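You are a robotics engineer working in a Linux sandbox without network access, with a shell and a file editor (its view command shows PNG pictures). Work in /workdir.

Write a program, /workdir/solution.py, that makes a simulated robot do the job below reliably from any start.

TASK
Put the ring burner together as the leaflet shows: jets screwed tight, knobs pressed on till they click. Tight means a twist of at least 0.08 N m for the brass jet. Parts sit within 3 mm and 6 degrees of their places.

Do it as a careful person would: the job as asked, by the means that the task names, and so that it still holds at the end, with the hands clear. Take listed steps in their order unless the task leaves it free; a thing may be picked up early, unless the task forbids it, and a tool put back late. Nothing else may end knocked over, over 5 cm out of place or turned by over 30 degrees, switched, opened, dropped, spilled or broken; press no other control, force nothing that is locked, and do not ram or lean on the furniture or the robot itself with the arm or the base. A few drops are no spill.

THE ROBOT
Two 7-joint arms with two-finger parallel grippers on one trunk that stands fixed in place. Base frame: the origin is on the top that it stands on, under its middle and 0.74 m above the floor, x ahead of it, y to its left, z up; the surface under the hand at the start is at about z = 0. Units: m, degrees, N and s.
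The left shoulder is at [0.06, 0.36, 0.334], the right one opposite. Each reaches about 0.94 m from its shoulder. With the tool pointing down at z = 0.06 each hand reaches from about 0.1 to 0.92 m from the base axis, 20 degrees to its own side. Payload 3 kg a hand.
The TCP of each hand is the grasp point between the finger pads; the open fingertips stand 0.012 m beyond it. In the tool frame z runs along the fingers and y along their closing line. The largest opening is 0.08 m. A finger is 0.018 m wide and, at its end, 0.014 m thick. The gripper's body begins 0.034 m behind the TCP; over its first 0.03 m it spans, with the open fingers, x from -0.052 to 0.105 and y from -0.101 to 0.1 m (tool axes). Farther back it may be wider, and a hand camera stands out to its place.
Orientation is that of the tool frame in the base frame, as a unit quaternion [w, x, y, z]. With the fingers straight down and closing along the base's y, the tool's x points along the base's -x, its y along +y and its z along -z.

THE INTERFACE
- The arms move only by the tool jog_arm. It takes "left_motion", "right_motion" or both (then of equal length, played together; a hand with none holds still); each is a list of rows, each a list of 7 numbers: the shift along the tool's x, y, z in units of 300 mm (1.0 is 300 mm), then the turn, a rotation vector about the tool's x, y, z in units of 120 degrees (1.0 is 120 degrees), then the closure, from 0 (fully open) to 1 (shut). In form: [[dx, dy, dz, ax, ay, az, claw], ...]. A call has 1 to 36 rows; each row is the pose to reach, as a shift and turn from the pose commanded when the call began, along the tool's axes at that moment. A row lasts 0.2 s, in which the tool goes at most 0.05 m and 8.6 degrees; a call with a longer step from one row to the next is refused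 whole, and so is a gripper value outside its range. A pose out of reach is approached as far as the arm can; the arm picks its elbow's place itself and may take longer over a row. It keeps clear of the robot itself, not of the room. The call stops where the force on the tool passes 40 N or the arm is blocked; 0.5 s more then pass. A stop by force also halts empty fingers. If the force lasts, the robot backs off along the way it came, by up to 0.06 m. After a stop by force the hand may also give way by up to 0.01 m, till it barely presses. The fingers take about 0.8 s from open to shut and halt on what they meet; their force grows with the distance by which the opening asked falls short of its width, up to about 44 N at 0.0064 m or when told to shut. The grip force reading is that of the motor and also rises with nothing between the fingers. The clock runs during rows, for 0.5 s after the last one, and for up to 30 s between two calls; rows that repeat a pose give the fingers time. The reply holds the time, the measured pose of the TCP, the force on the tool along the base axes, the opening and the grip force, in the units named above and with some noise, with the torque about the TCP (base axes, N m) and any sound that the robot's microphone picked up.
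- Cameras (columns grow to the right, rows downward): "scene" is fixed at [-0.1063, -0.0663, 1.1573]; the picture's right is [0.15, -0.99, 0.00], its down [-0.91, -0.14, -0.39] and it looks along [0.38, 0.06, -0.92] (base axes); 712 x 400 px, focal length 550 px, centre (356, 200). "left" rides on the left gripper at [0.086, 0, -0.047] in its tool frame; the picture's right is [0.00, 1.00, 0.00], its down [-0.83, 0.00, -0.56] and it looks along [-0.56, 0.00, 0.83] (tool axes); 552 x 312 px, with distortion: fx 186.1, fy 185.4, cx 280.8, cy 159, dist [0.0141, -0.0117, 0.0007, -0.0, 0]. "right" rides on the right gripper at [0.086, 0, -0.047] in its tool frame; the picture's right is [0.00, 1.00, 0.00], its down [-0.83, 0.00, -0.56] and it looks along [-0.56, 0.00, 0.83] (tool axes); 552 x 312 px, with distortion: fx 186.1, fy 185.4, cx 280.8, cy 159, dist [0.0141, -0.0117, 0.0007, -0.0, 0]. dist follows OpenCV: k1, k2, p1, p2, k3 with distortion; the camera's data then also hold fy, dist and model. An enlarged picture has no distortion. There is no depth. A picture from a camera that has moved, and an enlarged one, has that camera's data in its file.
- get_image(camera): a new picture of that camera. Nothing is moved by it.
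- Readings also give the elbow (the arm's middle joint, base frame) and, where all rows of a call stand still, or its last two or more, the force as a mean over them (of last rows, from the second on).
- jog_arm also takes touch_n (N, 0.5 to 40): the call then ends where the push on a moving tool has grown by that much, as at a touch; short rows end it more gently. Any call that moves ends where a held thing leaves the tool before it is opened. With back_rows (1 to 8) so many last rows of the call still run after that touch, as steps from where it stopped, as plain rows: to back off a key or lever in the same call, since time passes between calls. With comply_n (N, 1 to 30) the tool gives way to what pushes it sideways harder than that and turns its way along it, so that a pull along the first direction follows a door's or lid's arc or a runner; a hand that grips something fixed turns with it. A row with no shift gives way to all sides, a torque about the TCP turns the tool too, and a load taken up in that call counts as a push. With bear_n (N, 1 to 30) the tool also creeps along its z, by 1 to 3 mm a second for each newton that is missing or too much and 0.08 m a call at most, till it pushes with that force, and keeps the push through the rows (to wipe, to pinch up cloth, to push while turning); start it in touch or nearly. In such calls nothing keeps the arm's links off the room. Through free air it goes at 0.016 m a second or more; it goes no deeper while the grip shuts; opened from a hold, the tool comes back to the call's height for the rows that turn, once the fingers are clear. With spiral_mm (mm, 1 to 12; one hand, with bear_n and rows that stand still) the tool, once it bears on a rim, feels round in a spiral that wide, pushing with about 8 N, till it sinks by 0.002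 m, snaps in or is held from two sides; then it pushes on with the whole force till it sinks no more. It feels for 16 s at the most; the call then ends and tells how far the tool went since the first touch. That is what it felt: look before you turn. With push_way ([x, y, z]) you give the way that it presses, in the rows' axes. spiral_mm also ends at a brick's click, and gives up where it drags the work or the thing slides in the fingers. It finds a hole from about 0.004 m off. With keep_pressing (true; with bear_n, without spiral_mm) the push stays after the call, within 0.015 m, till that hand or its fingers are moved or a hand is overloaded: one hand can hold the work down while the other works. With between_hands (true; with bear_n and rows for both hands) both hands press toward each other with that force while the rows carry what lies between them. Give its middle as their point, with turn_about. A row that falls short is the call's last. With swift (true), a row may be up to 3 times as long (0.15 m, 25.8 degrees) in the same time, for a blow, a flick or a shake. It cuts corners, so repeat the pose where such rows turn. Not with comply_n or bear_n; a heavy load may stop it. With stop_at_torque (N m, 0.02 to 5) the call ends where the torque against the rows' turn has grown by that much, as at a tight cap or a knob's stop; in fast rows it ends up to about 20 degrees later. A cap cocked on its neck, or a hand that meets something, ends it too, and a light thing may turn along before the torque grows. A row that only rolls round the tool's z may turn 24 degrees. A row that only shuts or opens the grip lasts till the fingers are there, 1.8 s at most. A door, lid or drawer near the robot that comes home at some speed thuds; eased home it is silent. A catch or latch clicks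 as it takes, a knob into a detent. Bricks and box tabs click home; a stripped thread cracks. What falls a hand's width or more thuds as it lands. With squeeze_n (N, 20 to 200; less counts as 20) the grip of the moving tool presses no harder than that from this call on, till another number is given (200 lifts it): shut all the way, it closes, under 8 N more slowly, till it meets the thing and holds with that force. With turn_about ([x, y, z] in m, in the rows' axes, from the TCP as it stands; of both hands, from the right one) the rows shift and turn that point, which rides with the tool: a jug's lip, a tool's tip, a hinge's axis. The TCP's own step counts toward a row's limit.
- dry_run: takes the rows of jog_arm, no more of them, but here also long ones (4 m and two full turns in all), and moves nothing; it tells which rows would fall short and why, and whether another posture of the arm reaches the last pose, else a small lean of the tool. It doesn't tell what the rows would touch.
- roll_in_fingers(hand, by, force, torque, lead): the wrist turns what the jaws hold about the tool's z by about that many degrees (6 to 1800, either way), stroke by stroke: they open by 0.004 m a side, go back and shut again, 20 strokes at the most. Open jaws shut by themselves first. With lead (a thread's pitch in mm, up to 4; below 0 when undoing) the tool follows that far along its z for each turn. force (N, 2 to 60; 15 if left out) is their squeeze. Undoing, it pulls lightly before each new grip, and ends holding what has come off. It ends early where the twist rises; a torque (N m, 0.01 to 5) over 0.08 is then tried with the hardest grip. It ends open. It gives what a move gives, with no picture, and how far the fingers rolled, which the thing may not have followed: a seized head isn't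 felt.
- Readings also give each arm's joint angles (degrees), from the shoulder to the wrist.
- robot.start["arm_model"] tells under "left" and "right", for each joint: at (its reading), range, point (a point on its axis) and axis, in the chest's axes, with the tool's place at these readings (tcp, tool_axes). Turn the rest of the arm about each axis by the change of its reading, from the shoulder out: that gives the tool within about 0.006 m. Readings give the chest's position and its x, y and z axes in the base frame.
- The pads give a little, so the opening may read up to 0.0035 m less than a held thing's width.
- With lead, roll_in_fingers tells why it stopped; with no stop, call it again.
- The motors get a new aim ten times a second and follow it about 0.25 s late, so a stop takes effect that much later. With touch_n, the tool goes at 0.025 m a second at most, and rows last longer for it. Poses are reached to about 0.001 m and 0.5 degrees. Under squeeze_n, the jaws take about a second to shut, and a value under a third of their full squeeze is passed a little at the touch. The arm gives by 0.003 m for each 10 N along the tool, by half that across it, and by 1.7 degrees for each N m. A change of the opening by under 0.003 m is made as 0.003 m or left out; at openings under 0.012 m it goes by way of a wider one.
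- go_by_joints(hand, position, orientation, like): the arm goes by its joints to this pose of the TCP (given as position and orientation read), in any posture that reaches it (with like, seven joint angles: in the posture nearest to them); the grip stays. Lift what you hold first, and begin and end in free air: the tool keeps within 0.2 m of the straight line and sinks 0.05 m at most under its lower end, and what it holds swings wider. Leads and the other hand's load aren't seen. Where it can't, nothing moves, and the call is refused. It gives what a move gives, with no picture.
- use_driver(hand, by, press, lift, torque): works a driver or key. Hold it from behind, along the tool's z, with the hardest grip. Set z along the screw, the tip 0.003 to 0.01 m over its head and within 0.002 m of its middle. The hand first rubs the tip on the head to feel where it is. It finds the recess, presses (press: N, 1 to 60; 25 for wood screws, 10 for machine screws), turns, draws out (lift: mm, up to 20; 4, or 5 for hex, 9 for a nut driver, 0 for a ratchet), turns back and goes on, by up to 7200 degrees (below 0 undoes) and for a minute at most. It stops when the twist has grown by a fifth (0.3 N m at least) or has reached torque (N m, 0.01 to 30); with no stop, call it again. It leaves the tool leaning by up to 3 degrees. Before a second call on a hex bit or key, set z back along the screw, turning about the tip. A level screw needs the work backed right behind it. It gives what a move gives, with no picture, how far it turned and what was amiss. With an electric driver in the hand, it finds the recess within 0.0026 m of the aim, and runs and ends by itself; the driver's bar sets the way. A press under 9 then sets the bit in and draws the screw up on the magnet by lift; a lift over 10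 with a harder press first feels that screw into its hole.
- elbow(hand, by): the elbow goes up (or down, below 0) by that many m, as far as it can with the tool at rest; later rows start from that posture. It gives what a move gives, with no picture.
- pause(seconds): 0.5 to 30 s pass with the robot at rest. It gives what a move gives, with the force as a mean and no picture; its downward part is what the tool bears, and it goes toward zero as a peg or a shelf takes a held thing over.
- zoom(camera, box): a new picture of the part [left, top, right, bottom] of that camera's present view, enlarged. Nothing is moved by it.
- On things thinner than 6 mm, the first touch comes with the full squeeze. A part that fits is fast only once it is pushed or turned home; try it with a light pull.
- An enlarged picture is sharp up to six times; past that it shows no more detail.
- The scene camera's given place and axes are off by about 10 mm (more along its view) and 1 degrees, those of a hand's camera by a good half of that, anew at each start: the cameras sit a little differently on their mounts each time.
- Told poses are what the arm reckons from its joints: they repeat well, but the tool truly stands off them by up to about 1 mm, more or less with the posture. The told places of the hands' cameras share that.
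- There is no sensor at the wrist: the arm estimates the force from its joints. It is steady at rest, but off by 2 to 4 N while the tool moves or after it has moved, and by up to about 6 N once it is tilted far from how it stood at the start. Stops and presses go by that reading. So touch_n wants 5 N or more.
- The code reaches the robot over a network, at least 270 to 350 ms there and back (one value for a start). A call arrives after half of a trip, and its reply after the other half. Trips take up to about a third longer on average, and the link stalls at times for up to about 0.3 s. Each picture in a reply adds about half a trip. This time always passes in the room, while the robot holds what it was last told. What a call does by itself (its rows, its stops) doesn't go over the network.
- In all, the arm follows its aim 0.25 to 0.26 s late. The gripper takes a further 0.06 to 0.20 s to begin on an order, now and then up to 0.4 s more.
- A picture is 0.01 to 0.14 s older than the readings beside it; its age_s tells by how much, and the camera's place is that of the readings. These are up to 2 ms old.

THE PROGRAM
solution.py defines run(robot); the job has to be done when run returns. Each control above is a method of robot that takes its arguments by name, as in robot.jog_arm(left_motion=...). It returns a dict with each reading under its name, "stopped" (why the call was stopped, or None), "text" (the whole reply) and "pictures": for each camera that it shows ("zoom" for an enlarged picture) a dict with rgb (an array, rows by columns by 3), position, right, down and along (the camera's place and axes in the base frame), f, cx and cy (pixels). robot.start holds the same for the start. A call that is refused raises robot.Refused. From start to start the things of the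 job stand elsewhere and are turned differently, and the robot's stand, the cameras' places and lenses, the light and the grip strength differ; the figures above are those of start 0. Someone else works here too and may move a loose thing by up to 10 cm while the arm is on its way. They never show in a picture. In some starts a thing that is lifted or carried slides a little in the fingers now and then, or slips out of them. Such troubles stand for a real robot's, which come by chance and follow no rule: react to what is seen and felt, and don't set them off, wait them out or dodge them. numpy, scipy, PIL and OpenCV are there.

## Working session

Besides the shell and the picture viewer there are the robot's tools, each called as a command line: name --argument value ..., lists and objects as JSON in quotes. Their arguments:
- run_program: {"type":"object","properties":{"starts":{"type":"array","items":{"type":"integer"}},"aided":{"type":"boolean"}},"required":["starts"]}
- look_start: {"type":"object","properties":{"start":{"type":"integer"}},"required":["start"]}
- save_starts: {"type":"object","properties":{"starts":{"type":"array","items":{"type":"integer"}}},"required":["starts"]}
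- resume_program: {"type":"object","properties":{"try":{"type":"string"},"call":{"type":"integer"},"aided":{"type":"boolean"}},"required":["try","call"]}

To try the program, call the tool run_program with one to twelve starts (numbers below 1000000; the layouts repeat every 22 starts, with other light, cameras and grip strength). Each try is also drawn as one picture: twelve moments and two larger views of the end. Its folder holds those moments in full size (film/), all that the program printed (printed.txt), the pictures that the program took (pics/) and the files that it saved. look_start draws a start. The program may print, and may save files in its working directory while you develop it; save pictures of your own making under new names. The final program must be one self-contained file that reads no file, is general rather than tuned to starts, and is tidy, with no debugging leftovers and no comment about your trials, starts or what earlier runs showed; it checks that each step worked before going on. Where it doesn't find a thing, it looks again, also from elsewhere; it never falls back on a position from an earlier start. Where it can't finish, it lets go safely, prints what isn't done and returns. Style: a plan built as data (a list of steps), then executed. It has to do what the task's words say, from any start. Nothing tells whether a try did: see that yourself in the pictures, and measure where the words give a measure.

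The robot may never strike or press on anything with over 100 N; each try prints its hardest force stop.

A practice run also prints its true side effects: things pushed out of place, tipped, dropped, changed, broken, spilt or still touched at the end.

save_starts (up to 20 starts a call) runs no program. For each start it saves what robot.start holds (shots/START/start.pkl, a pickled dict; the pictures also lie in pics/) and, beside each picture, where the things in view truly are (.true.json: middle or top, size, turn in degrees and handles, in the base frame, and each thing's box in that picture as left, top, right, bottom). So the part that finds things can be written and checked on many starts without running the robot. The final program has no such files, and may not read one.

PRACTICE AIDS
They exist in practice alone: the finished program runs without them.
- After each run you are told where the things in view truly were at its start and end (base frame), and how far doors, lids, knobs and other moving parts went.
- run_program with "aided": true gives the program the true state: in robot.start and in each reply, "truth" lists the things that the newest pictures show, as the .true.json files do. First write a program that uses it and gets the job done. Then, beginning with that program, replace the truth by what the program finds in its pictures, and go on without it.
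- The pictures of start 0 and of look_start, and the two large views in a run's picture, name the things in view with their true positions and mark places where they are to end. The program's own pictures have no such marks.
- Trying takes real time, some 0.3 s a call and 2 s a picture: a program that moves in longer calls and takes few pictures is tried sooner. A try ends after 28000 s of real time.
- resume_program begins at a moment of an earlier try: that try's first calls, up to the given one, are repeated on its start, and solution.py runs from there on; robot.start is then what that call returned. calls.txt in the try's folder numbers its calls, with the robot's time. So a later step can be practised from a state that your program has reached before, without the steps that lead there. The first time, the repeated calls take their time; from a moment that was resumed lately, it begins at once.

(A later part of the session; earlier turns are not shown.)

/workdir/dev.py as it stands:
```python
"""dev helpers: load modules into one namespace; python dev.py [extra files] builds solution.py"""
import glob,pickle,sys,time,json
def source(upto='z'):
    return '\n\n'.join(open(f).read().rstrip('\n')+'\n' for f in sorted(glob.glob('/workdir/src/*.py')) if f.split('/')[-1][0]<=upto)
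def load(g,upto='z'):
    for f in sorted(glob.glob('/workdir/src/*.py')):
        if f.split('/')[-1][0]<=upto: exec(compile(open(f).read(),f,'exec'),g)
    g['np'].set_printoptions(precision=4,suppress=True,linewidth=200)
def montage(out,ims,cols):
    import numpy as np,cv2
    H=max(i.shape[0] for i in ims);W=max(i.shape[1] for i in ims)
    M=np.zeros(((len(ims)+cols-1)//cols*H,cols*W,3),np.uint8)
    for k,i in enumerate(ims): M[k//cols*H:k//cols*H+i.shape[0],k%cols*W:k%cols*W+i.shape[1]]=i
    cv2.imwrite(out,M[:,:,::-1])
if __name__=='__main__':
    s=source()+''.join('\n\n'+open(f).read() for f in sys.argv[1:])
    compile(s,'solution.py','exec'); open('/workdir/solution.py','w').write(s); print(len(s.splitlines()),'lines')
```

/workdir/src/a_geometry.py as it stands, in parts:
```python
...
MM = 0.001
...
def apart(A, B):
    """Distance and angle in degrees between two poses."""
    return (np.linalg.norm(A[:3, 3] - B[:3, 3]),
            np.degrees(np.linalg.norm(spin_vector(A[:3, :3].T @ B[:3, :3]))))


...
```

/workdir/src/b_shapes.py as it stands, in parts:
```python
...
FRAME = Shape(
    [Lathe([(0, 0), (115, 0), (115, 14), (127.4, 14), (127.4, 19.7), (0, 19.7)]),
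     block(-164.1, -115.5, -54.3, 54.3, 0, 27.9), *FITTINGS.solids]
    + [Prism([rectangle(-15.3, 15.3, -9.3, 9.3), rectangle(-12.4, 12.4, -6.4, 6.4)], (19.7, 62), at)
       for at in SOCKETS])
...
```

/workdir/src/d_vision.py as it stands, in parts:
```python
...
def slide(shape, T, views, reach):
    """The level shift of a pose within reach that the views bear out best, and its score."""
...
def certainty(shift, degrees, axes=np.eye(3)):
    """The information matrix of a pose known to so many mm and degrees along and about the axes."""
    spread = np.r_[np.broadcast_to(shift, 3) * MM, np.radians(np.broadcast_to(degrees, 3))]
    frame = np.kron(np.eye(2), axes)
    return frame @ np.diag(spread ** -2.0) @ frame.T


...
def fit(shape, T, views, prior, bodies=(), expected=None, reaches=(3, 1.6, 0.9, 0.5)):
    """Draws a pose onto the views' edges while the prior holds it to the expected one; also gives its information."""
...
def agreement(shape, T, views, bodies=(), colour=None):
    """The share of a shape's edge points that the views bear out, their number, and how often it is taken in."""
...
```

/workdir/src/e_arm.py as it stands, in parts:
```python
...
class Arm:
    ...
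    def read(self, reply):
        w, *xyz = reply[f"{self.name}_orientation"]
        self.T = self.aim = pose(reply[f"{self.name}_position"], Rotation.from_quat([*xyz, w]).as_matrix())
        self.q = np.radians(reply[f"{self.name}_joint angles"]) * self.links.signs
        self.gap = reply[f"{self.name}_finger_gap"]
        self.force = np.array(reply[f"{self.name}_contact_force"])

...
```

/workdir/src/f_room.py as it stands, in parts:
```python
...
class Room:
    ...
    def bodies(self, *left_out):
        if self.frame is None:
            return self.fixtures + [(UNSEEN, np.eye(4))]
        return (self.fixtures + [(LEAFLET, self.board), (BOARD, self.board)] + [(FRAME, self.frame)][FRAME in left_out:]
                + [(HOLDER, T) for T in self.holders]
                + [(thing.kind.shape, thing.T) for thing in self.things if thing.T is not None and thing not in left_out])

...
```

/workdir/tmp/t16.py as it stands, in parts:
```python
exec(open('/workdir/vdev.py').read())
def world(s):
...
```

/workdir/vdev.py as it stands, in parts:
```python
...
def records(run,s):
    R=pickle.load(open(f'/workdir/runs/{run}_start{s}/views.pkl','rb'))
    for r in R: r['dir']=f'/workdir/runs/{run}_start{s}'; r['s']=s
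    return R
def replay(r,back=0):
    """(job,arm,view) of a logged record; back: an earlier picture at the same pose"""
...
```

View /workdir/tmp/v.png

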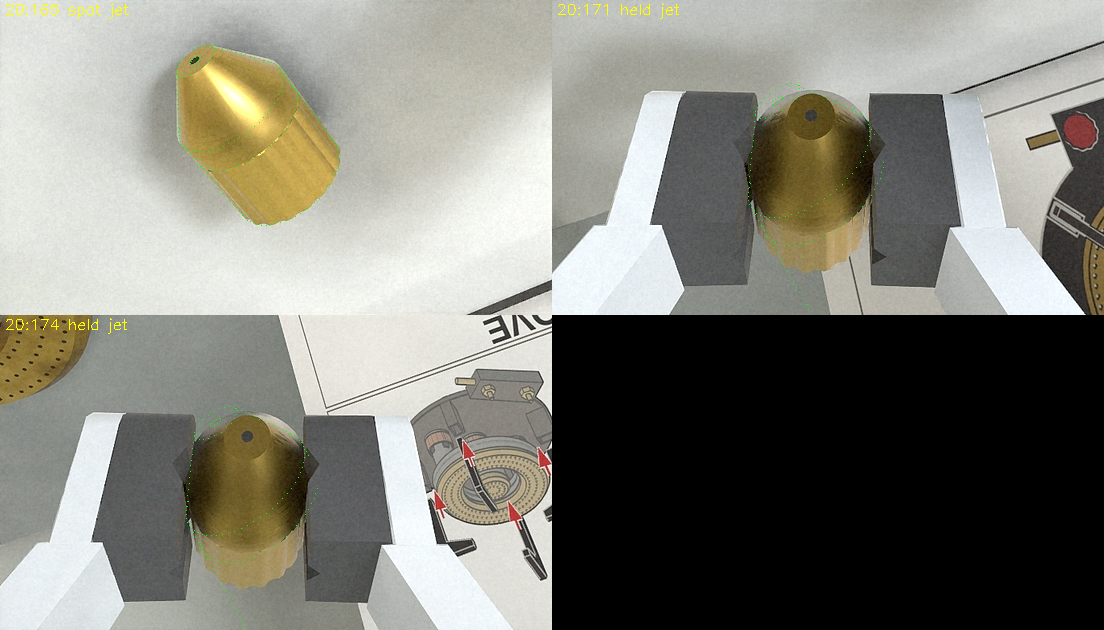

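```bash
cd /workdir && cat src/d_vision.py src/b_shapes.py
```

```text
# ---------------------------------------------------------------- pictures

HUES = {"red": (-20, 9), "copper": (9, 30), "brass": (30, 60)}
MARGIN = 32
GRID = 1.5 * MM


def square(count):
    """All whole steps in a plane up to that many each way."""
    return np.indices((2 * count + 1,) * 2).reshape(2, -1).T - count


def blurred(image, sigma):
    return cv2.GaussianBlur(image, (0, 0), sigma)


class View:
    """A picture of a hand camera, reduced to its edges and its colours."""

    def __init__(self, picture, arm):
        axes = Rotation.from_matrix(np.c_[picture["right"], picture["down"], picture["along"]]).as_matrix()
        self.told, self.arm, self.gap = pose(picture["position"], axes), arm, arm.gap
        self.tool = self.told @ inverse(CAMERA)
        self.focus, self.centre = picture["f"], np.array([picture["cx"], picture["cy"]]) - 0.5
        self.size = np.array(picture["rgb"].shape[1::-1])
        self.hand = [(FINGER, self.tool @ T) for T in finger_places(arm.gap)] + [(PALM, self.tool)]
        self.balls = arm.links.balls(arm.q)[UPPER_BALLS]
        image = blurred(picture["rgb"].astype(np.float32), 1.0)
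        self.find_edges(2.2 * image - 1.2 * image.mean(2, keepdims=True))
        self.find_colours(image)
        self.fields = {}

    def find_edges(self, image):
        across, down = (cv2.Sobel(image, -1, dx, 1 - dx, scale=1 / 8) for dx in (1, 0))
        xx, xy, yy = ((a * b).mean(2) for a, b in ((across, across), (across, down), (down, down)))
        slope = np.sqrt((xx + yy + np.hypot(xx - yy, 2 * xy)) / 2)
        heading = np.arctan2(blurred(2 * xy, 1.0), blurred(xx - yy, 1.0)) / 2
        rows, columns = np.indices(slope.shape, np.float32)
        before, after, far_before, far_after = (
            cv2.remap(slope, columns + step * np.cos(heading), rows + step * np.sin(heading), cv2.INTER_LINEAR,
                      borderMode=cv2.BORDER_REPLICATE) for step in (-1, 1, -3, 3))
        light = np.sqrt(image.mean(2) + 10)
        sharpness = (slope - np.minimum(far_before, far_after)) / light
        grain = np.median(slope / light) + 0.01
        weight = np.clip((sharpness / grain - 1.5) / 4, 0, 1)
        ridge = (slope > before) & (slope >= after) & (weight > 0)
        ridge[:3] = ridge[-3:] = ridge[:, :3] = ridge[:, -3:] = False
        self.headings, self.weights = heading[ridge], weight[ridge]
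        offset = (before - after)[ridge] / (2 * (before + after - 2 * slope)[ridge])
        self.edgels = np.c_[columns[ridge] + offset * np.cos(self.headings), rows[ridge] + offset * np.sin(self.headings)]

    def find_colours(self, image):
        hue, saturation, value = cv2.split(cv2.cvtColor(image, cv2.COLOR_RGB2HSV))
        hue = (hue + 180) % 360 - 180
        vivid = (saturation > 0.42) & (saturation * value > 14)
        self.colours = {name: vivid & (hue >= low) & (hue < high) for name, (low, high) in HUES.items()}
        self.colours["grey"] = ~vivid
        width = int(np.clip(34 * MM * self.scale(self.cast(self.centre, 40 * MM)), 51, 251))
        around = cv2.morphologyEx(value, cv2.MORPH_CLOSE, np.ones((width, width), np.uint8))
        self.colours["black"] = ~vivid & (value < 0.5 * around)

    @property
    def camera(self):
        return self.told @ self.arm.mount

    @property
    def eye(self):
        return self.camera[:3, 3]

    def project(self, points):
        seen = apply(inverse(self.camera), points)
        return self.centre + self.focus * seen[..., :2] / np.maximum(seen[..., 2:], 5 * MM)

    def cast(self, pixels, height):
        """The points at that height which the pixels show."""
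        rays = np.insert((pixels - self.centre) / self.focus, 2, 1, axis=-1) @ self.camera[:3, :3].T
        return self.eye + rays * (height - self.eye[2]) / np.minimum(rays[..., 2:], -0.05)

    def scale(self, point):
        """Pixels for each metre at the point."""
        return self.focus / np.linalg.norm(point - self.eye)

    def holds(self, points, border=4):
        pixels = self.project(points)
        return np.all((pixels >= border) & (pixels < self.size - border), axis=-1)

    def sees(self, points, bodies):
        """Which points are in the picture and not behind the bodies or the robot."""
        seen = self.holds(points)
        way, far = unit(points - self.eye), np.linalg.norm(points - self.eye, axis=1)
        along = np.clip(way @ (self.balls - self.eye).T, 0, far[:, None])
        misses = np.linalg.norm(self.eye + along[..., None] * way[:, None] - self.balls, axis=2)
        seen &= (misses > BALL_RADIUS[UPPER_BALLS]).all(1)
        for shape, T in self.hand + list(bodies):
            back = inverse(T)
            seen[seen] = ~shape.hides(apply(back, points[seen]), apply(back, self.eye))
        return seen

    def outline(self, shape, T, bodies):
        """Points and tangents, in the shape's frame, of those of its edges that this picture can show."""
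        thin = max(1, int(2.5 / (shape.step * self.scale(apply(T, shape.middle)))))
        points, tangents = shape.edges(apply(inverse(T), self.eye), thin)
        seen = self.sees(apply(T, points), bodies)
        return points[seen], tangents[seen]

    def draw(self, T, points, tangents):
        """Pixels, normals' headings and foreshortening of a shape's edge points."""
        points, tangents = apply(T, points), tangents @ T[:3, :3].T
        pixels = self.project(points)
        way = self.project(points + 0.1 * MM * tangents) - pixels
        along = np.sum(tangents * unit(points - self.eye), axis=1)
        return pixels, np.arctan2(-way[:, 0], way[:, 1]), np.sqrt(np.maximum(1 - along ** 2, 0))

    def field(self, cell):
        """The edges on a grid of that many pixels, as complex numbers with their doubled heading."""
        if cell not in self.fields:
            grid = np.zeros((*self.size[::-1], 2), np.float32)
            columns, rows = np.round(self.edgels).astype(int).T
            grid[rows, columns] = self.weights[:, None] * np.c_[np.cos(2 * self.headings), np.sin(2 * self.headings)]
            sigma = 0.3 + 0.6 * cell
            grid = (2.7 * sigma * blurred(grid, sigma))[::cell, ::cell] @ np.array([1, 1j], np.complex64)
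            self.fields[cell] = np.pad(grid / np.maximum(1, np.abs(grid)), 2 * MARGIN)
        return self.fields[cell]

    def answers(self, pixels, headings, lengths, cell, shifts):
        """For each shift on the grid, how many of the edge points the picture bears out."""
        field = self.field(cell)
        at = np.clip(np.round(pixels / cell).astype(int) + 2 * MARGIN, MARGIN, np.array(field.shape[::-1]) - MARGIN - 1)
        strides = np.array([1, field.shape[1]])
        found = field.ravel()[at @ strides + (shifts @ strides)[:, None]]
        return (found @ (lengths * np.exp(-2j * headings)).astype(np.complex64)).real

    def matches(self, shape, T, outline, reach):
        """Pairs the picture's edges with a shape's: the outline's index, the error in pixels, the weight, the slope."""
        pixels, headings, _ = self.draw(T, *outline)
        points, scale = apply(T, outline[0]), self.scale(apply(T, shape.middle))
        reach, spacing = max(reach * scale, 1.3), max(shape.step * scale, 2.5)
        near = np.all((self.edgels > pixels.min(0) - reach) & (self.edgels < pixels.max(0) + reach), axis=1)
        edgels, found = self.edgels[near], self.headings[near]
        lever = 1.2 * np.hypot(reach, spacing)
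        tree = cKDTree(np.c_[pixels, lever * np.cos(2 * headings), lever * np.sin(2 * headings)])
        index = tree.query(np.c_[edgels, lever * np.cos(2 * found), lever * np.sin(2 * found)], 4)[1]
        normals = np.c_[np.cos(headings), np.sin(headings)]
        offsets = edgels[:, None] - pixels[index]
        errors = np.sum(offsets * normals[index], axis=2)
        aside = np.maximum(np.sum(offsets ** 2, axis=2) - errors ** 2, 0) / spacing ** 2
        misfit = (errors / reach) ** 2 + aside ** 2 + (2 * np.sin(found[:, None] - headings[index])) ** 2
        best = np.arange(len(index)), misfit.argmin(1)
        weights = self.weights[near] * np.maximum(1 - misfit[best], 0) ** 2 / (2 + 20 * (0.1 * MM * scale) ** 2)
        slopes = np.stack([np.sum((self.project(points + 1e-5 * way) - pixels) * normals, axis=1) / 1e-5
                           for way in np.eye(3)], -1)
        return index[best], errors[best], weights, slopes[index[best]]

    def covered(self, shape, T):
        """The pixels on or close to the shape."""
        pixels = np.indices(self.size[::-1] // 4)[::-1].reshape(2, -1).T * 4 + 1.5
        hit = shape.hides(apply(inverse(T), self.cast(pixels, -20 * MM)), apply(inverse(T), self.eye))
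        hit = cv2.dilate(hit.reshape(self.size[::-1] // 4).astype(np.uint8), np.ones((3, 3)))
        return cv2.resize(hit, tuple(map(int, self.size)), interpolation=cv2.INTER_NEAREST) > 0

    def explain(self, shape, T, colours=()):
        """Takes out what a known body accounts for: its edges, and all that has its colours within its outline."""
        pixels, headings, _ = self.draw(T, *shape.edges(apply(inverse(T), self.eye)))
        reach = max(2.0, 0.8 * shape.step * self.scale(apply(T, shape.middle)))
        known = cKDTree(np.c_[pixels, reach * np.cos(2 * headings), reach * np.sin(2 * headings)])
        keep = known.query(np.c_[self.edgels, reach * np.cos(2 * self.headings), reach * np.sin(2 * self.headings)],
                           distance_upper_bound=reach)[0] > reach
        covered = self.covered(shape, T) if colours else None
        for name in colours:
            own = cv2.dilate(self.colours[name].astype(np.uint8), np.ones((3, 3))) & covered
            keep &= own[tuple(np.round(self.edgels).astype(int).T[::-1])] == 0
            self.colours[name] = self.colours[name] & ~covered
        self.edgels, self.headings, self.weights = self.edgels[keep], self.headings[keep], self.weights[keep]
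        self.fields = {}

    def hints(self, colour):
        """For each pixel, how many pixels away something of that colour is."""
        mask = self.colours[colour].astype(np.uint8)
        if colour == "grey":
            edges = np.zeros(mask.shape, np.float32)
            edges[tuple(np.round(self.edgels).astype(int).T[::-1])] = self.weights ** 2
            scale = MM * self.scale(self.cast(self.centre, 0))
            mask &= blurred(edges, 6 * scale) * scale > 0.04
        return cv2.distanceTransform(1 - cv2.morphologyEx(mask, cv2.MORPH_OPEN, np.ones((4, 4))), cv2.DIST_L2, 3)


def slide(shape, T, views, reach):
    """The level shift of a pose within reach that the views bear out best, and its score."""
    middle, count = apply(T, shape.middle), 0
    shifts = np.insert(square(int(reach / GRID) + 1) * GRID, 2, 0, axis=1)
    scores = np.zeros(len(shifts))
    for view in views:
        cell = max(1, int(round(GRID * view.scale(middle))))
        pixels, headings, lengths = view.draw(T, *shape.sketch(apply(inverse(T), view.eye)))
        steps = np.clip(np.round((view.project(middle + shifts) - view.project(middle)) / cell), -MARGIN, MARGIN)
        scores += view.answers(pixels, headings, lengths, cell, steps.astype(int))
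        count += lengths.sum()
    return shifted(T, shifts[scores.argmax()]), scores.max() / np.sqrt(count)


def certainty(shift, degrees, axes=np.eye(3)):
    """The information matrix of a pose known to so many mm and degrees along and about the axes."""
    spread = np.r_[np.broadcast_to(shift, 3) * MM, np.radians(np.broadcast_to(degrees, 3))]
    frame = np.kron(np.eye(2), axes)
    return frame @ np.diag(spread ** -2.0) @ frame.T


def offset(shape, T, origin):
    """The step, as shift of the middle and turn, from the pose origin to T."""
    return np.r_[apply(T, shape.middle) - apply(origin, shape.middle), spin_vector(T[:3, :3] @ origin[:3, :3].T)]


def fit(shape, T, views, prior, bodies=(), expected=None, reaches=(3, 1.6, 0.9, 0.5)):
    """Draws a pose onto the views' edges while the prior holds it to the expected one; also gives its information."""
    expected, drawn_at = T if expected is None else expected, None
    for reach in reaches:
        for _ in range(6):
            if drawn_at is None or apart(T, drawn_at)[0] > 3 * MM or apart(T, drawn_at)[1] > 4:
                outlines, drawn_at = [(view, view.outline(shape, T, bodies)) for view in views], T
            H, g = prior.copy(), -prior @ offset(shape, T, expected)
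            for view, outline in outlines:
                if len(outline[0]) > 12:
                    index, errors, weights, slopes = view.matches(shape, T, outline, reach * MM)
                    J = np.c_[slopes, np.cross((outline[0][index] - shape.middle) @ T[:3, :3].T, slopes)]
                    H, g = H + J.T @ (J * weights[:, None]), g + J.T @ (weights * errors)
            step = 1.3 * np.linalg.solve(H, g)
            T = shifted(turned(T, spin(step[3:]), apply(T, shape.middle)), step[:3])
            if np.linalg.norm(step[:3]) + shape.radius * np.linalg.norm(step[3:]) < 0.08 * reach * MM:
                break
    return T, H


def agreement(shape, T, views, bodies=(), colour=None):
    """The share of a shape's edge points that the views bear out, their number, and how often it is taken in."""
    hits = total = cover = 0.0
    for view in views:
        points, tangents = shape.edges(apply(inverse(T), view.eye), thin=2)
        seen = view.sees(apply(T, points), bodies)
        if seen.sum() > 5:
            cell = max(1, int(round(0.45 * MM * view.scale(apply(T, shape.middle)))))
            pixels, headings, lengths = view.draw(T, points[seen], tangents[seen])
            borne_out = view.answers(pixels, headings, lengths, cell, square(1)).max()
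            hits += borne_out * (tint(shape, T, view, bodies, colour) if colour else 1)
            total += lengths.sum()
            cover += seen.mean()
    return hits / max(total, 1), total, cover


def tint(shape, T, view, bodies, colour):
    """The share of the shape's visible surface that has the colour."""
    points = shape.skin()[::max(1, len(shape.skin()) // 150)]
    points = apply(T, points[~shape.hides(points, apply(inverse(T), view.eye))])
    columns, rows = np.round(view.project(points[view.sees(points, bodies)])).astype(int).T
    return min(1.0, view.colours[colour][rows, columns].mean() / 0.65) if len(rows) else 1.0


def calibrate(arm, views, frame_at):
    """Sets the arm's camera mount from several views of the frame, and gives the frame's pose."""

    def unpack(x):
        return pose(x[:3], spin(x[3:6])), pose((*x[6:8], BOARD_TOP), spin(x[8] * Z))

    def residuals(x, sightings):
        mount, frame = unpack(x)
        return np.concatenate([W @ offset(FRAME, told @ mount @ T, frame) for told, T, W in sightings]
                              + [x[:3] / (8 * MM), x[3:6] / 0.015])

    for reach, depths in (30, range(-24, 25, 4)), (6, (0,)), (2, (0,)):
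        sightings = []
        for view in views:
            T = max((slide(FRAME, shifted(frame_at, depth * MM * Z), [view], reach * MM) for depth in depths),
                    key=lambda found: found[1])[0]
            T, H = fit(FRAME, T, [view], certainty(10, (1, 1, 3)), reaches=(6, 4, 2.5, 1.5, 0.9, 0.5))
            if agreement(FRAME, T, [view])[0] > 0.3:
                spread = np.linalg.inv(H) + np.linalg.inv(certainty(0.4, 0.06))
                sightings.append((view.told, inverse(view.camera) @ T, np.linalg.cholesky(np.linalg.inv(spread)).T))
        if len(sightings) < 3:
            raise Setback(f"the {arm.name} camera did not make out the frame")
        start = np.r_[np.zeros(6), frame_at[:2, 3], spin_vector(frame_at[:3, :3])[2]]
        arm.mount, frame_at = unpack(least_squares(residuals, start, args=(sightings,), x_scale=MM,
                                                   loss="soft_l1", f_scale=2).x)
    return frame_at
# ---------------------------------------------------------------- the parts (mm, standing on z = 0)

BOARD_TOP = 10 * MM
STUDS = [(0, 0), (0, -68), (0, 68)]
STEMS = [(-143, -34), (-143, 34)]
SOCKETS = [mm(R=turn(Z, bearing)) @ mm(112.4) for bearing in (-135, 135, -45, 45)]
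ON_EDGE = mm(R=turn(X, 90))


def lathe(*profile, step=1.5):
    return Shape([Lathe(profile)], step=step)


BOARD = Shape([block(-190, 150, -440, 440, -10, 0), block(-189, 149, -439, 439, -50, -1)], step=6)
LEAFLET = Shape([Prism([[(152, -10), (304, 253), (330, 253), (330, -10)]], (-213, 213), ON_EDGE)], step=30)
FITTINGS = Shape(
    [Lathe([(0, 19.7), (11.9, 19.7), (11.9, 26.2), (10.5, 28), (3.8, 28), (3.8, 36.2), (0, 36.2)], mm(*at))
     for at in STUDS]
    + [Prism([polygon(11.1, 6)], (27.9, 36), mm(*at)) for at in STEMS]
    + [Lathe([(0, 36), (3.9, 36), (3.9, 47), (2.9, 48), (0, 48)], mm(*at)) for at in STEMS]
    + [Lathe([(0, 54.3), (4.2, 54.3), (4.2, 87), (0, 87)], mm(-143.5, 0, 20.3) @ ON_EDGE)])
FRAME = Shape(
    [Lathe([(0, 0), (115, 0), (115, 14), (127.4, 14), (127.4, 19.7), (0, 19.7)]),
     block(-164.1, -115.5, -54.3, 54.3, 0, 27.9), *FITTINGS.solids]
    + [Prism([rectangle(-15.3, 15.3, -9.3, 9.3), rectangle(-12.4, 12.4, -6.4, 6.4)], (19.7, 62), at)
       for at in SOCKETS])

JET = lathe((4.5, 0), (8.35, 0), (8.35, 11.6), (8.35, 15.4), (3, 23.9), (0.7, 23.9), (0.7, 10), (4.5, 10), step=0.8)
TUBE = lathe((12.5, 0), (22, 0), (22, 3.2), (18, 3.2), (18, 54.4), (17, 55.4), (14, 55.4), (14, 61.5),
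             (12.5, 62.6), (9.3, 62.6), (9.3, 40), (12.5, 36))
COLLAR = lathe((19, 0), (21.8, 0), (21.8, 18), (19, 18))
CUP = lathe((14.7, 0), (28, 0), (28, 17.3), (25, 17.3), (24.1, 16.3), (24.1, 7), (16.2, 7), (14.7, 5.3))
CAP = lathe((0, 0), (23, 0), (23, 5), (28.1, 5), (28.1, 12.6), (21.5, 17.6), (0, 18))
KNOB = lathe((4, 0), (16.6, 0), (16.6, 13.3), (15.4, 13.3), (15.4, 19.8), (0, 21.5), (0, 12), (4, 12))
BURNER_RING = Shape(
    [Lathe([(46.7, 0), (89.8, 0), (89.8, 18), (86.5, 18), (86.5, 8), (49.9, 8), (49.9, 18), (46.7, 18)])],
    [Lathe([(0, -9), (14.6, -9), (14.6, 0), (14.6, 8), (14.6, 19), (0, 19)], mm(0, y)) for y in (-68, 68)], step=3)
FLAME_RING = lathe((50.5, 0), (86, 0), (86, 6), (90, 6), (90, 10), (84, 15.8), (52, 15.8), (46, 10),
                   (46, 6), (50.5, 6), step=3)
SUPPORT = Shape([Prism([[(-10.5, 0), (10.5, 0), (10.5, 86.6), (5.8, 92), (-52, 92), (-52, 82.4), (-10.5, 72.7)]],
                       (-4.8, 4.8), ON_EDGE)])
HOLDER = Shape([Prism([rectangle(-15.5, 15.5, -9.5, 9.5), rectangle(-11.5, 11.5, -6, 6)], (0, 22))])

# ---------------------------------------------------------------- the hand (mm, tool frame)

SIDEWAYS = mm(R=np.c_[Y, Z, X])
FINGER = Shape([Prism([[(0, 12), (13, 12), (15, 9), (15, -4), (26, -23), (26, -34), (0, -34)]], (-9, 9), SIDEWAYS)])
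PALM = Shape([Prism([[(-20, -34), (20, -34), (32, -70), (32, -100), (-32, -100), (-32, -70)]], (-102, 102), ON_EDGE),
              Prism([[(-26, -41), (-45, -41), (-52, -48), (-52, -86), (-26, -86)]], (-21, 21), ON_EDGE),
              Prism([[(66, -60), (90, -46), (99, -52), (105, -62), (75, -90), (30, -100), (30, -86)]],
                    (-14, 14), ON_EDGE)], step=5)
CAMERA = mm(86, 0, -47, np.c_[Y, (-0.8269, 0, -0.5624), (-0.5624, 0, 0.8269)])


def finger_places(gap):
    return [pose(side * gap / 2 * Y, turn(Z, 90 - 90 * side)) for side in (1, -1)]
```

```bash
cd /workdir && sed -n 1,110p src/a_geometry.py; grep -n "def \|^class " src/a_geometry.py | sed -n 18,80p; cat ed.py
```

```text
import itertools
from collections import Counter, namedtuple
from contextlib import suppress
from dataclasses import dataclass
from functools import cached_property

import cv2
import numpy as np
from scipy.optimize import least_squares
from scipy.sparse.csgraph import dijkstra
from scipy.spatial import cKDTree
from scipy.spatial.distance import cdist
from scipy.spatial.transform import Rotation

MM = 0.001
X, Y, Z = np.eye(3)


# ---------------------------------------------------------------- poses

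def unit(v):
    return np.asarray(v, float) / (np.linalg.norm(v, axis=-1, keepdims=True) + 1e-12)


def spin(vector):
    """Rotation matrix of a rotation vector in radians."""
    return cv2.Rodrigues(np.asarray(vector, float))[0]


def turn(axis, degrees):
    return spin(unit(axis) * np.radians(degrees))


def spin_vector(R):
    return Rotation.from_matrix(R).as_rotvec()


def angle(a, b):
    return np.degrees(np.arccos(np.clip(unit(a) @ unit(b), -1, 1)))


def swing(a, b):
    """The shortest rotation that takes direction a to direction b."""
    axis = np.cross(a, b)
    if np.linalg.norm(axis) < 1e-9:
        axis = np.cross(a, X if abs(unit(a)[0]) < 0.9 else Y)
    return turn(axis, angle(a, b))


def pose(p=(0, 0, 0), R=None):
    T = np.eye(4)
    T[:3, 3] = p
    if R is not None:
        T[:3, :3] = R
    return T


def inverse(T):
    return pose(-T[:3, :3].T @ T[:3, 3], T[:3, :3].T)


def apply(T, points):
    """The points as placed by a pose, or by each of several."""
    return np.asarray(points, float) @ T[..., :3, :3].swapaxes(-1, -2) + (T[:, None, :3, 3] if T.ndim > 2 else T[:3, 3])


def shifted(T, by):
    T = T.copy()
    T[..., :3, 3] += by
    return T


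def turned(T, R, about):
    return pose(about + R @ (T[:3, 3] - about), R @ T[:3, :3])


def apart(A, B):
    """Distance and angle in degrees between two poses."""
    return (np.linalg.norm(A[:3, 3] - B[:3, 3]),
            np.degrees(np.linalg.norm(spin_vector(A[:3, :3].T @ B[:3, :3]))))


def close(A, B, millimetres, degrees):
    return bool(np.all(np.less(apart(A, B), (millimetres * MM, degrees))))


def blend(A, B, shares):
    """Poses at these shares of the straight way from A to B."""
    vector = spin_vector(A[:3, :3].T @ B[:3, :3])
    return [pose(A[:3, 3] + s * (B[:3, 3] - A[:3, 3]), A[:3, :3] @ spin(s * vector)) for s in shares]


def between(A, B, step=20 * MM, step_degrees=8):
    """Evenly spaced poses from A (left out) to B."""
    distance, degrees = apart(A, B)
    count = int(max(1, np.ceil(distance / step), np.ceil(degrees / step_degrees)))
    return blend(A, B, np.arange(1, count + 1) / count)


def pointing_down(yaw, tilt=0):
    """A tool orientation; at yaw 0 the camera is on the robot's side, and a positive tilt lifts it."""
    return turn(Z, yaw) @ turn(Y, 180 + tilt)


# ---------------------------------------------------------------- solids

class Solid:
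    """A flat outline (mm) swept into space, with its signed distance and its edges."""

    def __init__(self, outlines, at):
110:    def __init__(self, outlines, at):
125:    def filled(self):
128:    def flat_distance(self, a, b):
134:    def sides(self):
139:def line(a, b, step):
145:def circle(radius, z, step):
152:def joined(pairs):
156:class Lathe(Solid):
159:    def __init__(self, profile, at=None):
162:    def filled(self):
167:    def distance(self, p):
170:    def creases(self, step):
173:    def contours(self, eye, step):
186:    def skin(self, step):
191:class Prism(Solid):
194:    def __init__(self, outlines, heights, at=None):
198:    def distance(self, p):
203:    def creases(self, step):
209:    def contours(self, eye, step):
212:    def skin(self, step):
221:def rectangle(x0, x1, y0, y1):
225:def block(x0, x1, y0, y1, z0, z1, at=None):
229:def polygon(radius, count, x=0, y=0, phase=0):
234:def mm(x=0, y=0, z=0, R=None):
238:class Shape:
241:    def __init__(self, solids, bores=(), step=1.5):
252:    def distance(self, points):
258:    def skin(self, step=4 * MM):
263:    def hides(self, points, eye):
280:    def edges(self, eye, thin=1):
289:    def sketch(self, eye):
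def sub(f,a,b):
    f='/workdir/src/'+f+'.py' if '.' not in f else f
    s=open(f).read(); assert s.count(a)==1,(f,a,s.count(a)); open(f,'w').write(s.replace(a,b))
def cut(f,a,b,new):
    """replace from a up to (not including) b; b None = to the end"""
    f='/workdir/src/'+f+'.py' if '.' not in f else f
    s=open(f).read(); assert s.count(a)==1,(f,a,s.count(a)); i=s.index(a); j=len(s) if b is None else s.index(b,i+1); open(f,'w').write(s[:i]+new+s[j:])
```

```bash
cd /workdir && ls pics tmp/*.png | head -60; ls runs | head -80 | tr '\n' ' '; df -h /workdir | tail -1; du -sh runs
```

```text
tmp/a.png
tmp/a0.png
tmp/a12.png
tmp/a16.png
tmp/a3.png
tmp/a5.png
tmp/a9.png
tmp/b.png
tmp/sheet0.png
tmp/sheet12.png
tmp/sheet18.png
tmp/sheet6.png
tmp/v.png

pics:
002_start1 004_start0 005_start0 006_start0 007_start0 008_start0 009_start0 010_start0 011_start0 011_start19 011_start2 012_start1 012_start10 012_start11 012_start12 012_start13 012_start3 012_start4 012_start5 012_start6 012_start7 012_start8 012_start9 013_start14 013_start15 013_start16 013_start17 013_start18 013_start20 013_start21 014_start0 014_start1 014_start10 014_start11 014_start12 014_start13 014_start2 014_start3 014_start4 014_start5 014_start7 014_start8 015_start0 015_start1 015_start11 015_start13 015_start19 015_start3 015_start5 015_start7 016_start1 016_start2 016_start3 016_start7 017_start0 017_start10 017_start11 017_start19 017_start2 017_start20 017_start21 017_start9 /dev/vda        252G  2.3G   79G   3% /
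475M	runs
```

```bash
cd /workdir && ls runs/002_start1/pics runs/004_start0/pics | grep png | head -40; ./vw 017 0:5,15,17,31 21:30 11:29 plain
```

```text
000_scene.pngls: cannot access 'runs/004_start0/pics': No such file or directory
```

View /workdir/tmp/v.png

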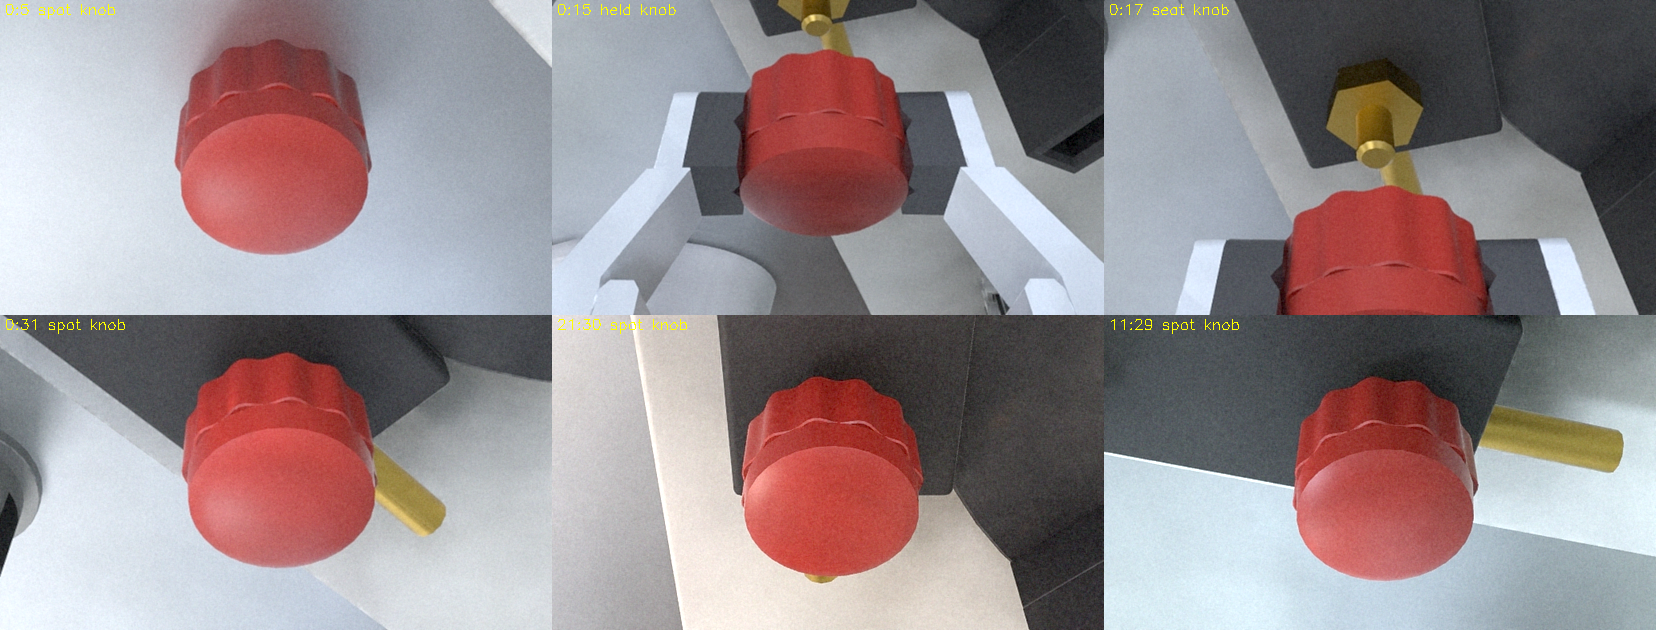

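```bash
cd /workdir && cat > tmp/t20.py <<'E'
exec(open('/workdir/vdev.py').read())
for run,s in [(a.split(':')[0],int(a.split(':')[1])) for a in sys.argv[1:]]:
    out=[]
    for r in records(run,s):
        if r['tag']!='seat': continue
        job,arm,v=replay(r); room=job.room; v0=replay(r,1)[2]; v0.arm=arm
        load=[(arm.held.kind.shape,arm.T@arm.held_at)] if arm.held else []
        b=room.bodies(FRAME)+load
        F=fit(FRAME,room.frame,[v0,v],certainty(1,0.15),b)[0]
        a=agreement(FRAME,F,[v],b)
        t=time.time(); S=slide(FRAME,room.frame,[v],40*MM)[0]; G=fit(FRAME,S,[v],certainty((5,5,1),(0.15,0.15,3)),b,reaches=(6,4,2.5,1.5,0.9,0.5))[0]; g=agreement(FRAME,G,[v],b)[0]
        out.append(f"{r['kind'][-3:]}{'h' if arm.held else ''} {a[0]:.2f}/{a[1]:.0f} {g:.2f} d{apart(G,room.frame)[0]*1000:.0f},{apart(G,room.frame)[1]:.1f}")
    print(run,s,' | '.join(out),flush=True)
E
export OMP_NUM_THREADS=1; (python tmp/t20.py 015:0 015:13 > tmp/o1 2>&1 & python tmp/t20.py 017:11 017:2 017:21 015:7 > tmp/o2 2>&1; wait); cat tmp/o1 tmp/o2
```

```text
Traceback (most recent call last):
  File "/workdir/tmp/t20.py", line 6, in <module>
    job,arm,v=replay(r); room=job.room; v0=replay(r,1)[2]; v0.arm=arm
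              ~~~~~~^^^
  File "<string>", line 87, in replay
IndexError: list index out of range
017 11 nobh 0.62/376 0.61 d1,0.1 | nobh 0.03/415 0.10 d9,3.5
017 2 nobh 0.30/341 0.38 d1,0.3 | nobh 0.25/419 0.56 d3,1.1 | nobh 0.21/440 0.56 d3,1.2 | nobh 0.46/490 0.50 d3,1.2 | nobh 0.10/445 0.52 d4,2.1 | nobh 0.22/645 0.11 d14,0.6 | nobh 0.09/212 0.27 d5,1.9 | nobh 0.18/379 0.52 d5,2.1 | nobh 0.12/288 0.32 d9,4.1
017 21 nobh 0.57/441 0.58 d1,0.2 | nobh 0.01/421 0.15 d13,0.7 | nobh 0.02/381 0.09 d13,0.3 | nobh 0.01/435 0.09 d10,0.4 | nobh 0.12/522 0.54 d5,0.9 | nobh 0.27/685 0.45 d7,0.9 | nobh 0.10/727 0.17 d5,0.6 | nobh 0.09/551 0.09 d19,0.1 | nobh 0.11/422 0.08 d13,0.4
Traceback (most recent call last):
  File "/workdir/tmp/t20.py", line 6, in <module>
    job,arm,v=replay(r); room=job.room; v0=replay(r,1)[2]; v0.arm=arm
              ~~~~~~^^^
  File "<string>", line 87, in replay
IndexError: list index out of range
```

```bash
cd /workdir && for d in runs/015_start* runs/017_start*; do echo $d $(ls $d/pics/*_zoom.png 2>/dev/null | wc -l) $(grep -c zoom $d/calls.txt); done; ls runs/015_start0 runs/015_start0/pics | head -20
```

```text
runs/015_start0 0 143
runs/015_start1 0 7
runs/015_start11 0 452
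runs/015_start13 0 198
runs/015_start19 0 85
runs/015_start3 0 282
runs/015_start5 0 44
runs/015_start7 0 208
runs/017_start0 70 70
runs/017_start10 34 34
runs/017_start11 137 137
runs/017_start19 55 55
runs/017_start2 60 60
runs/017_start20 44 44
runs/017_start21 45 45
runs/017_start9 59 59
runs/015_start0:
calls.txt
film.png
log.txt
printed.txt
solution.py
views.pklls: cannot access 'runs/015_start0/pics': No such file or directory
```

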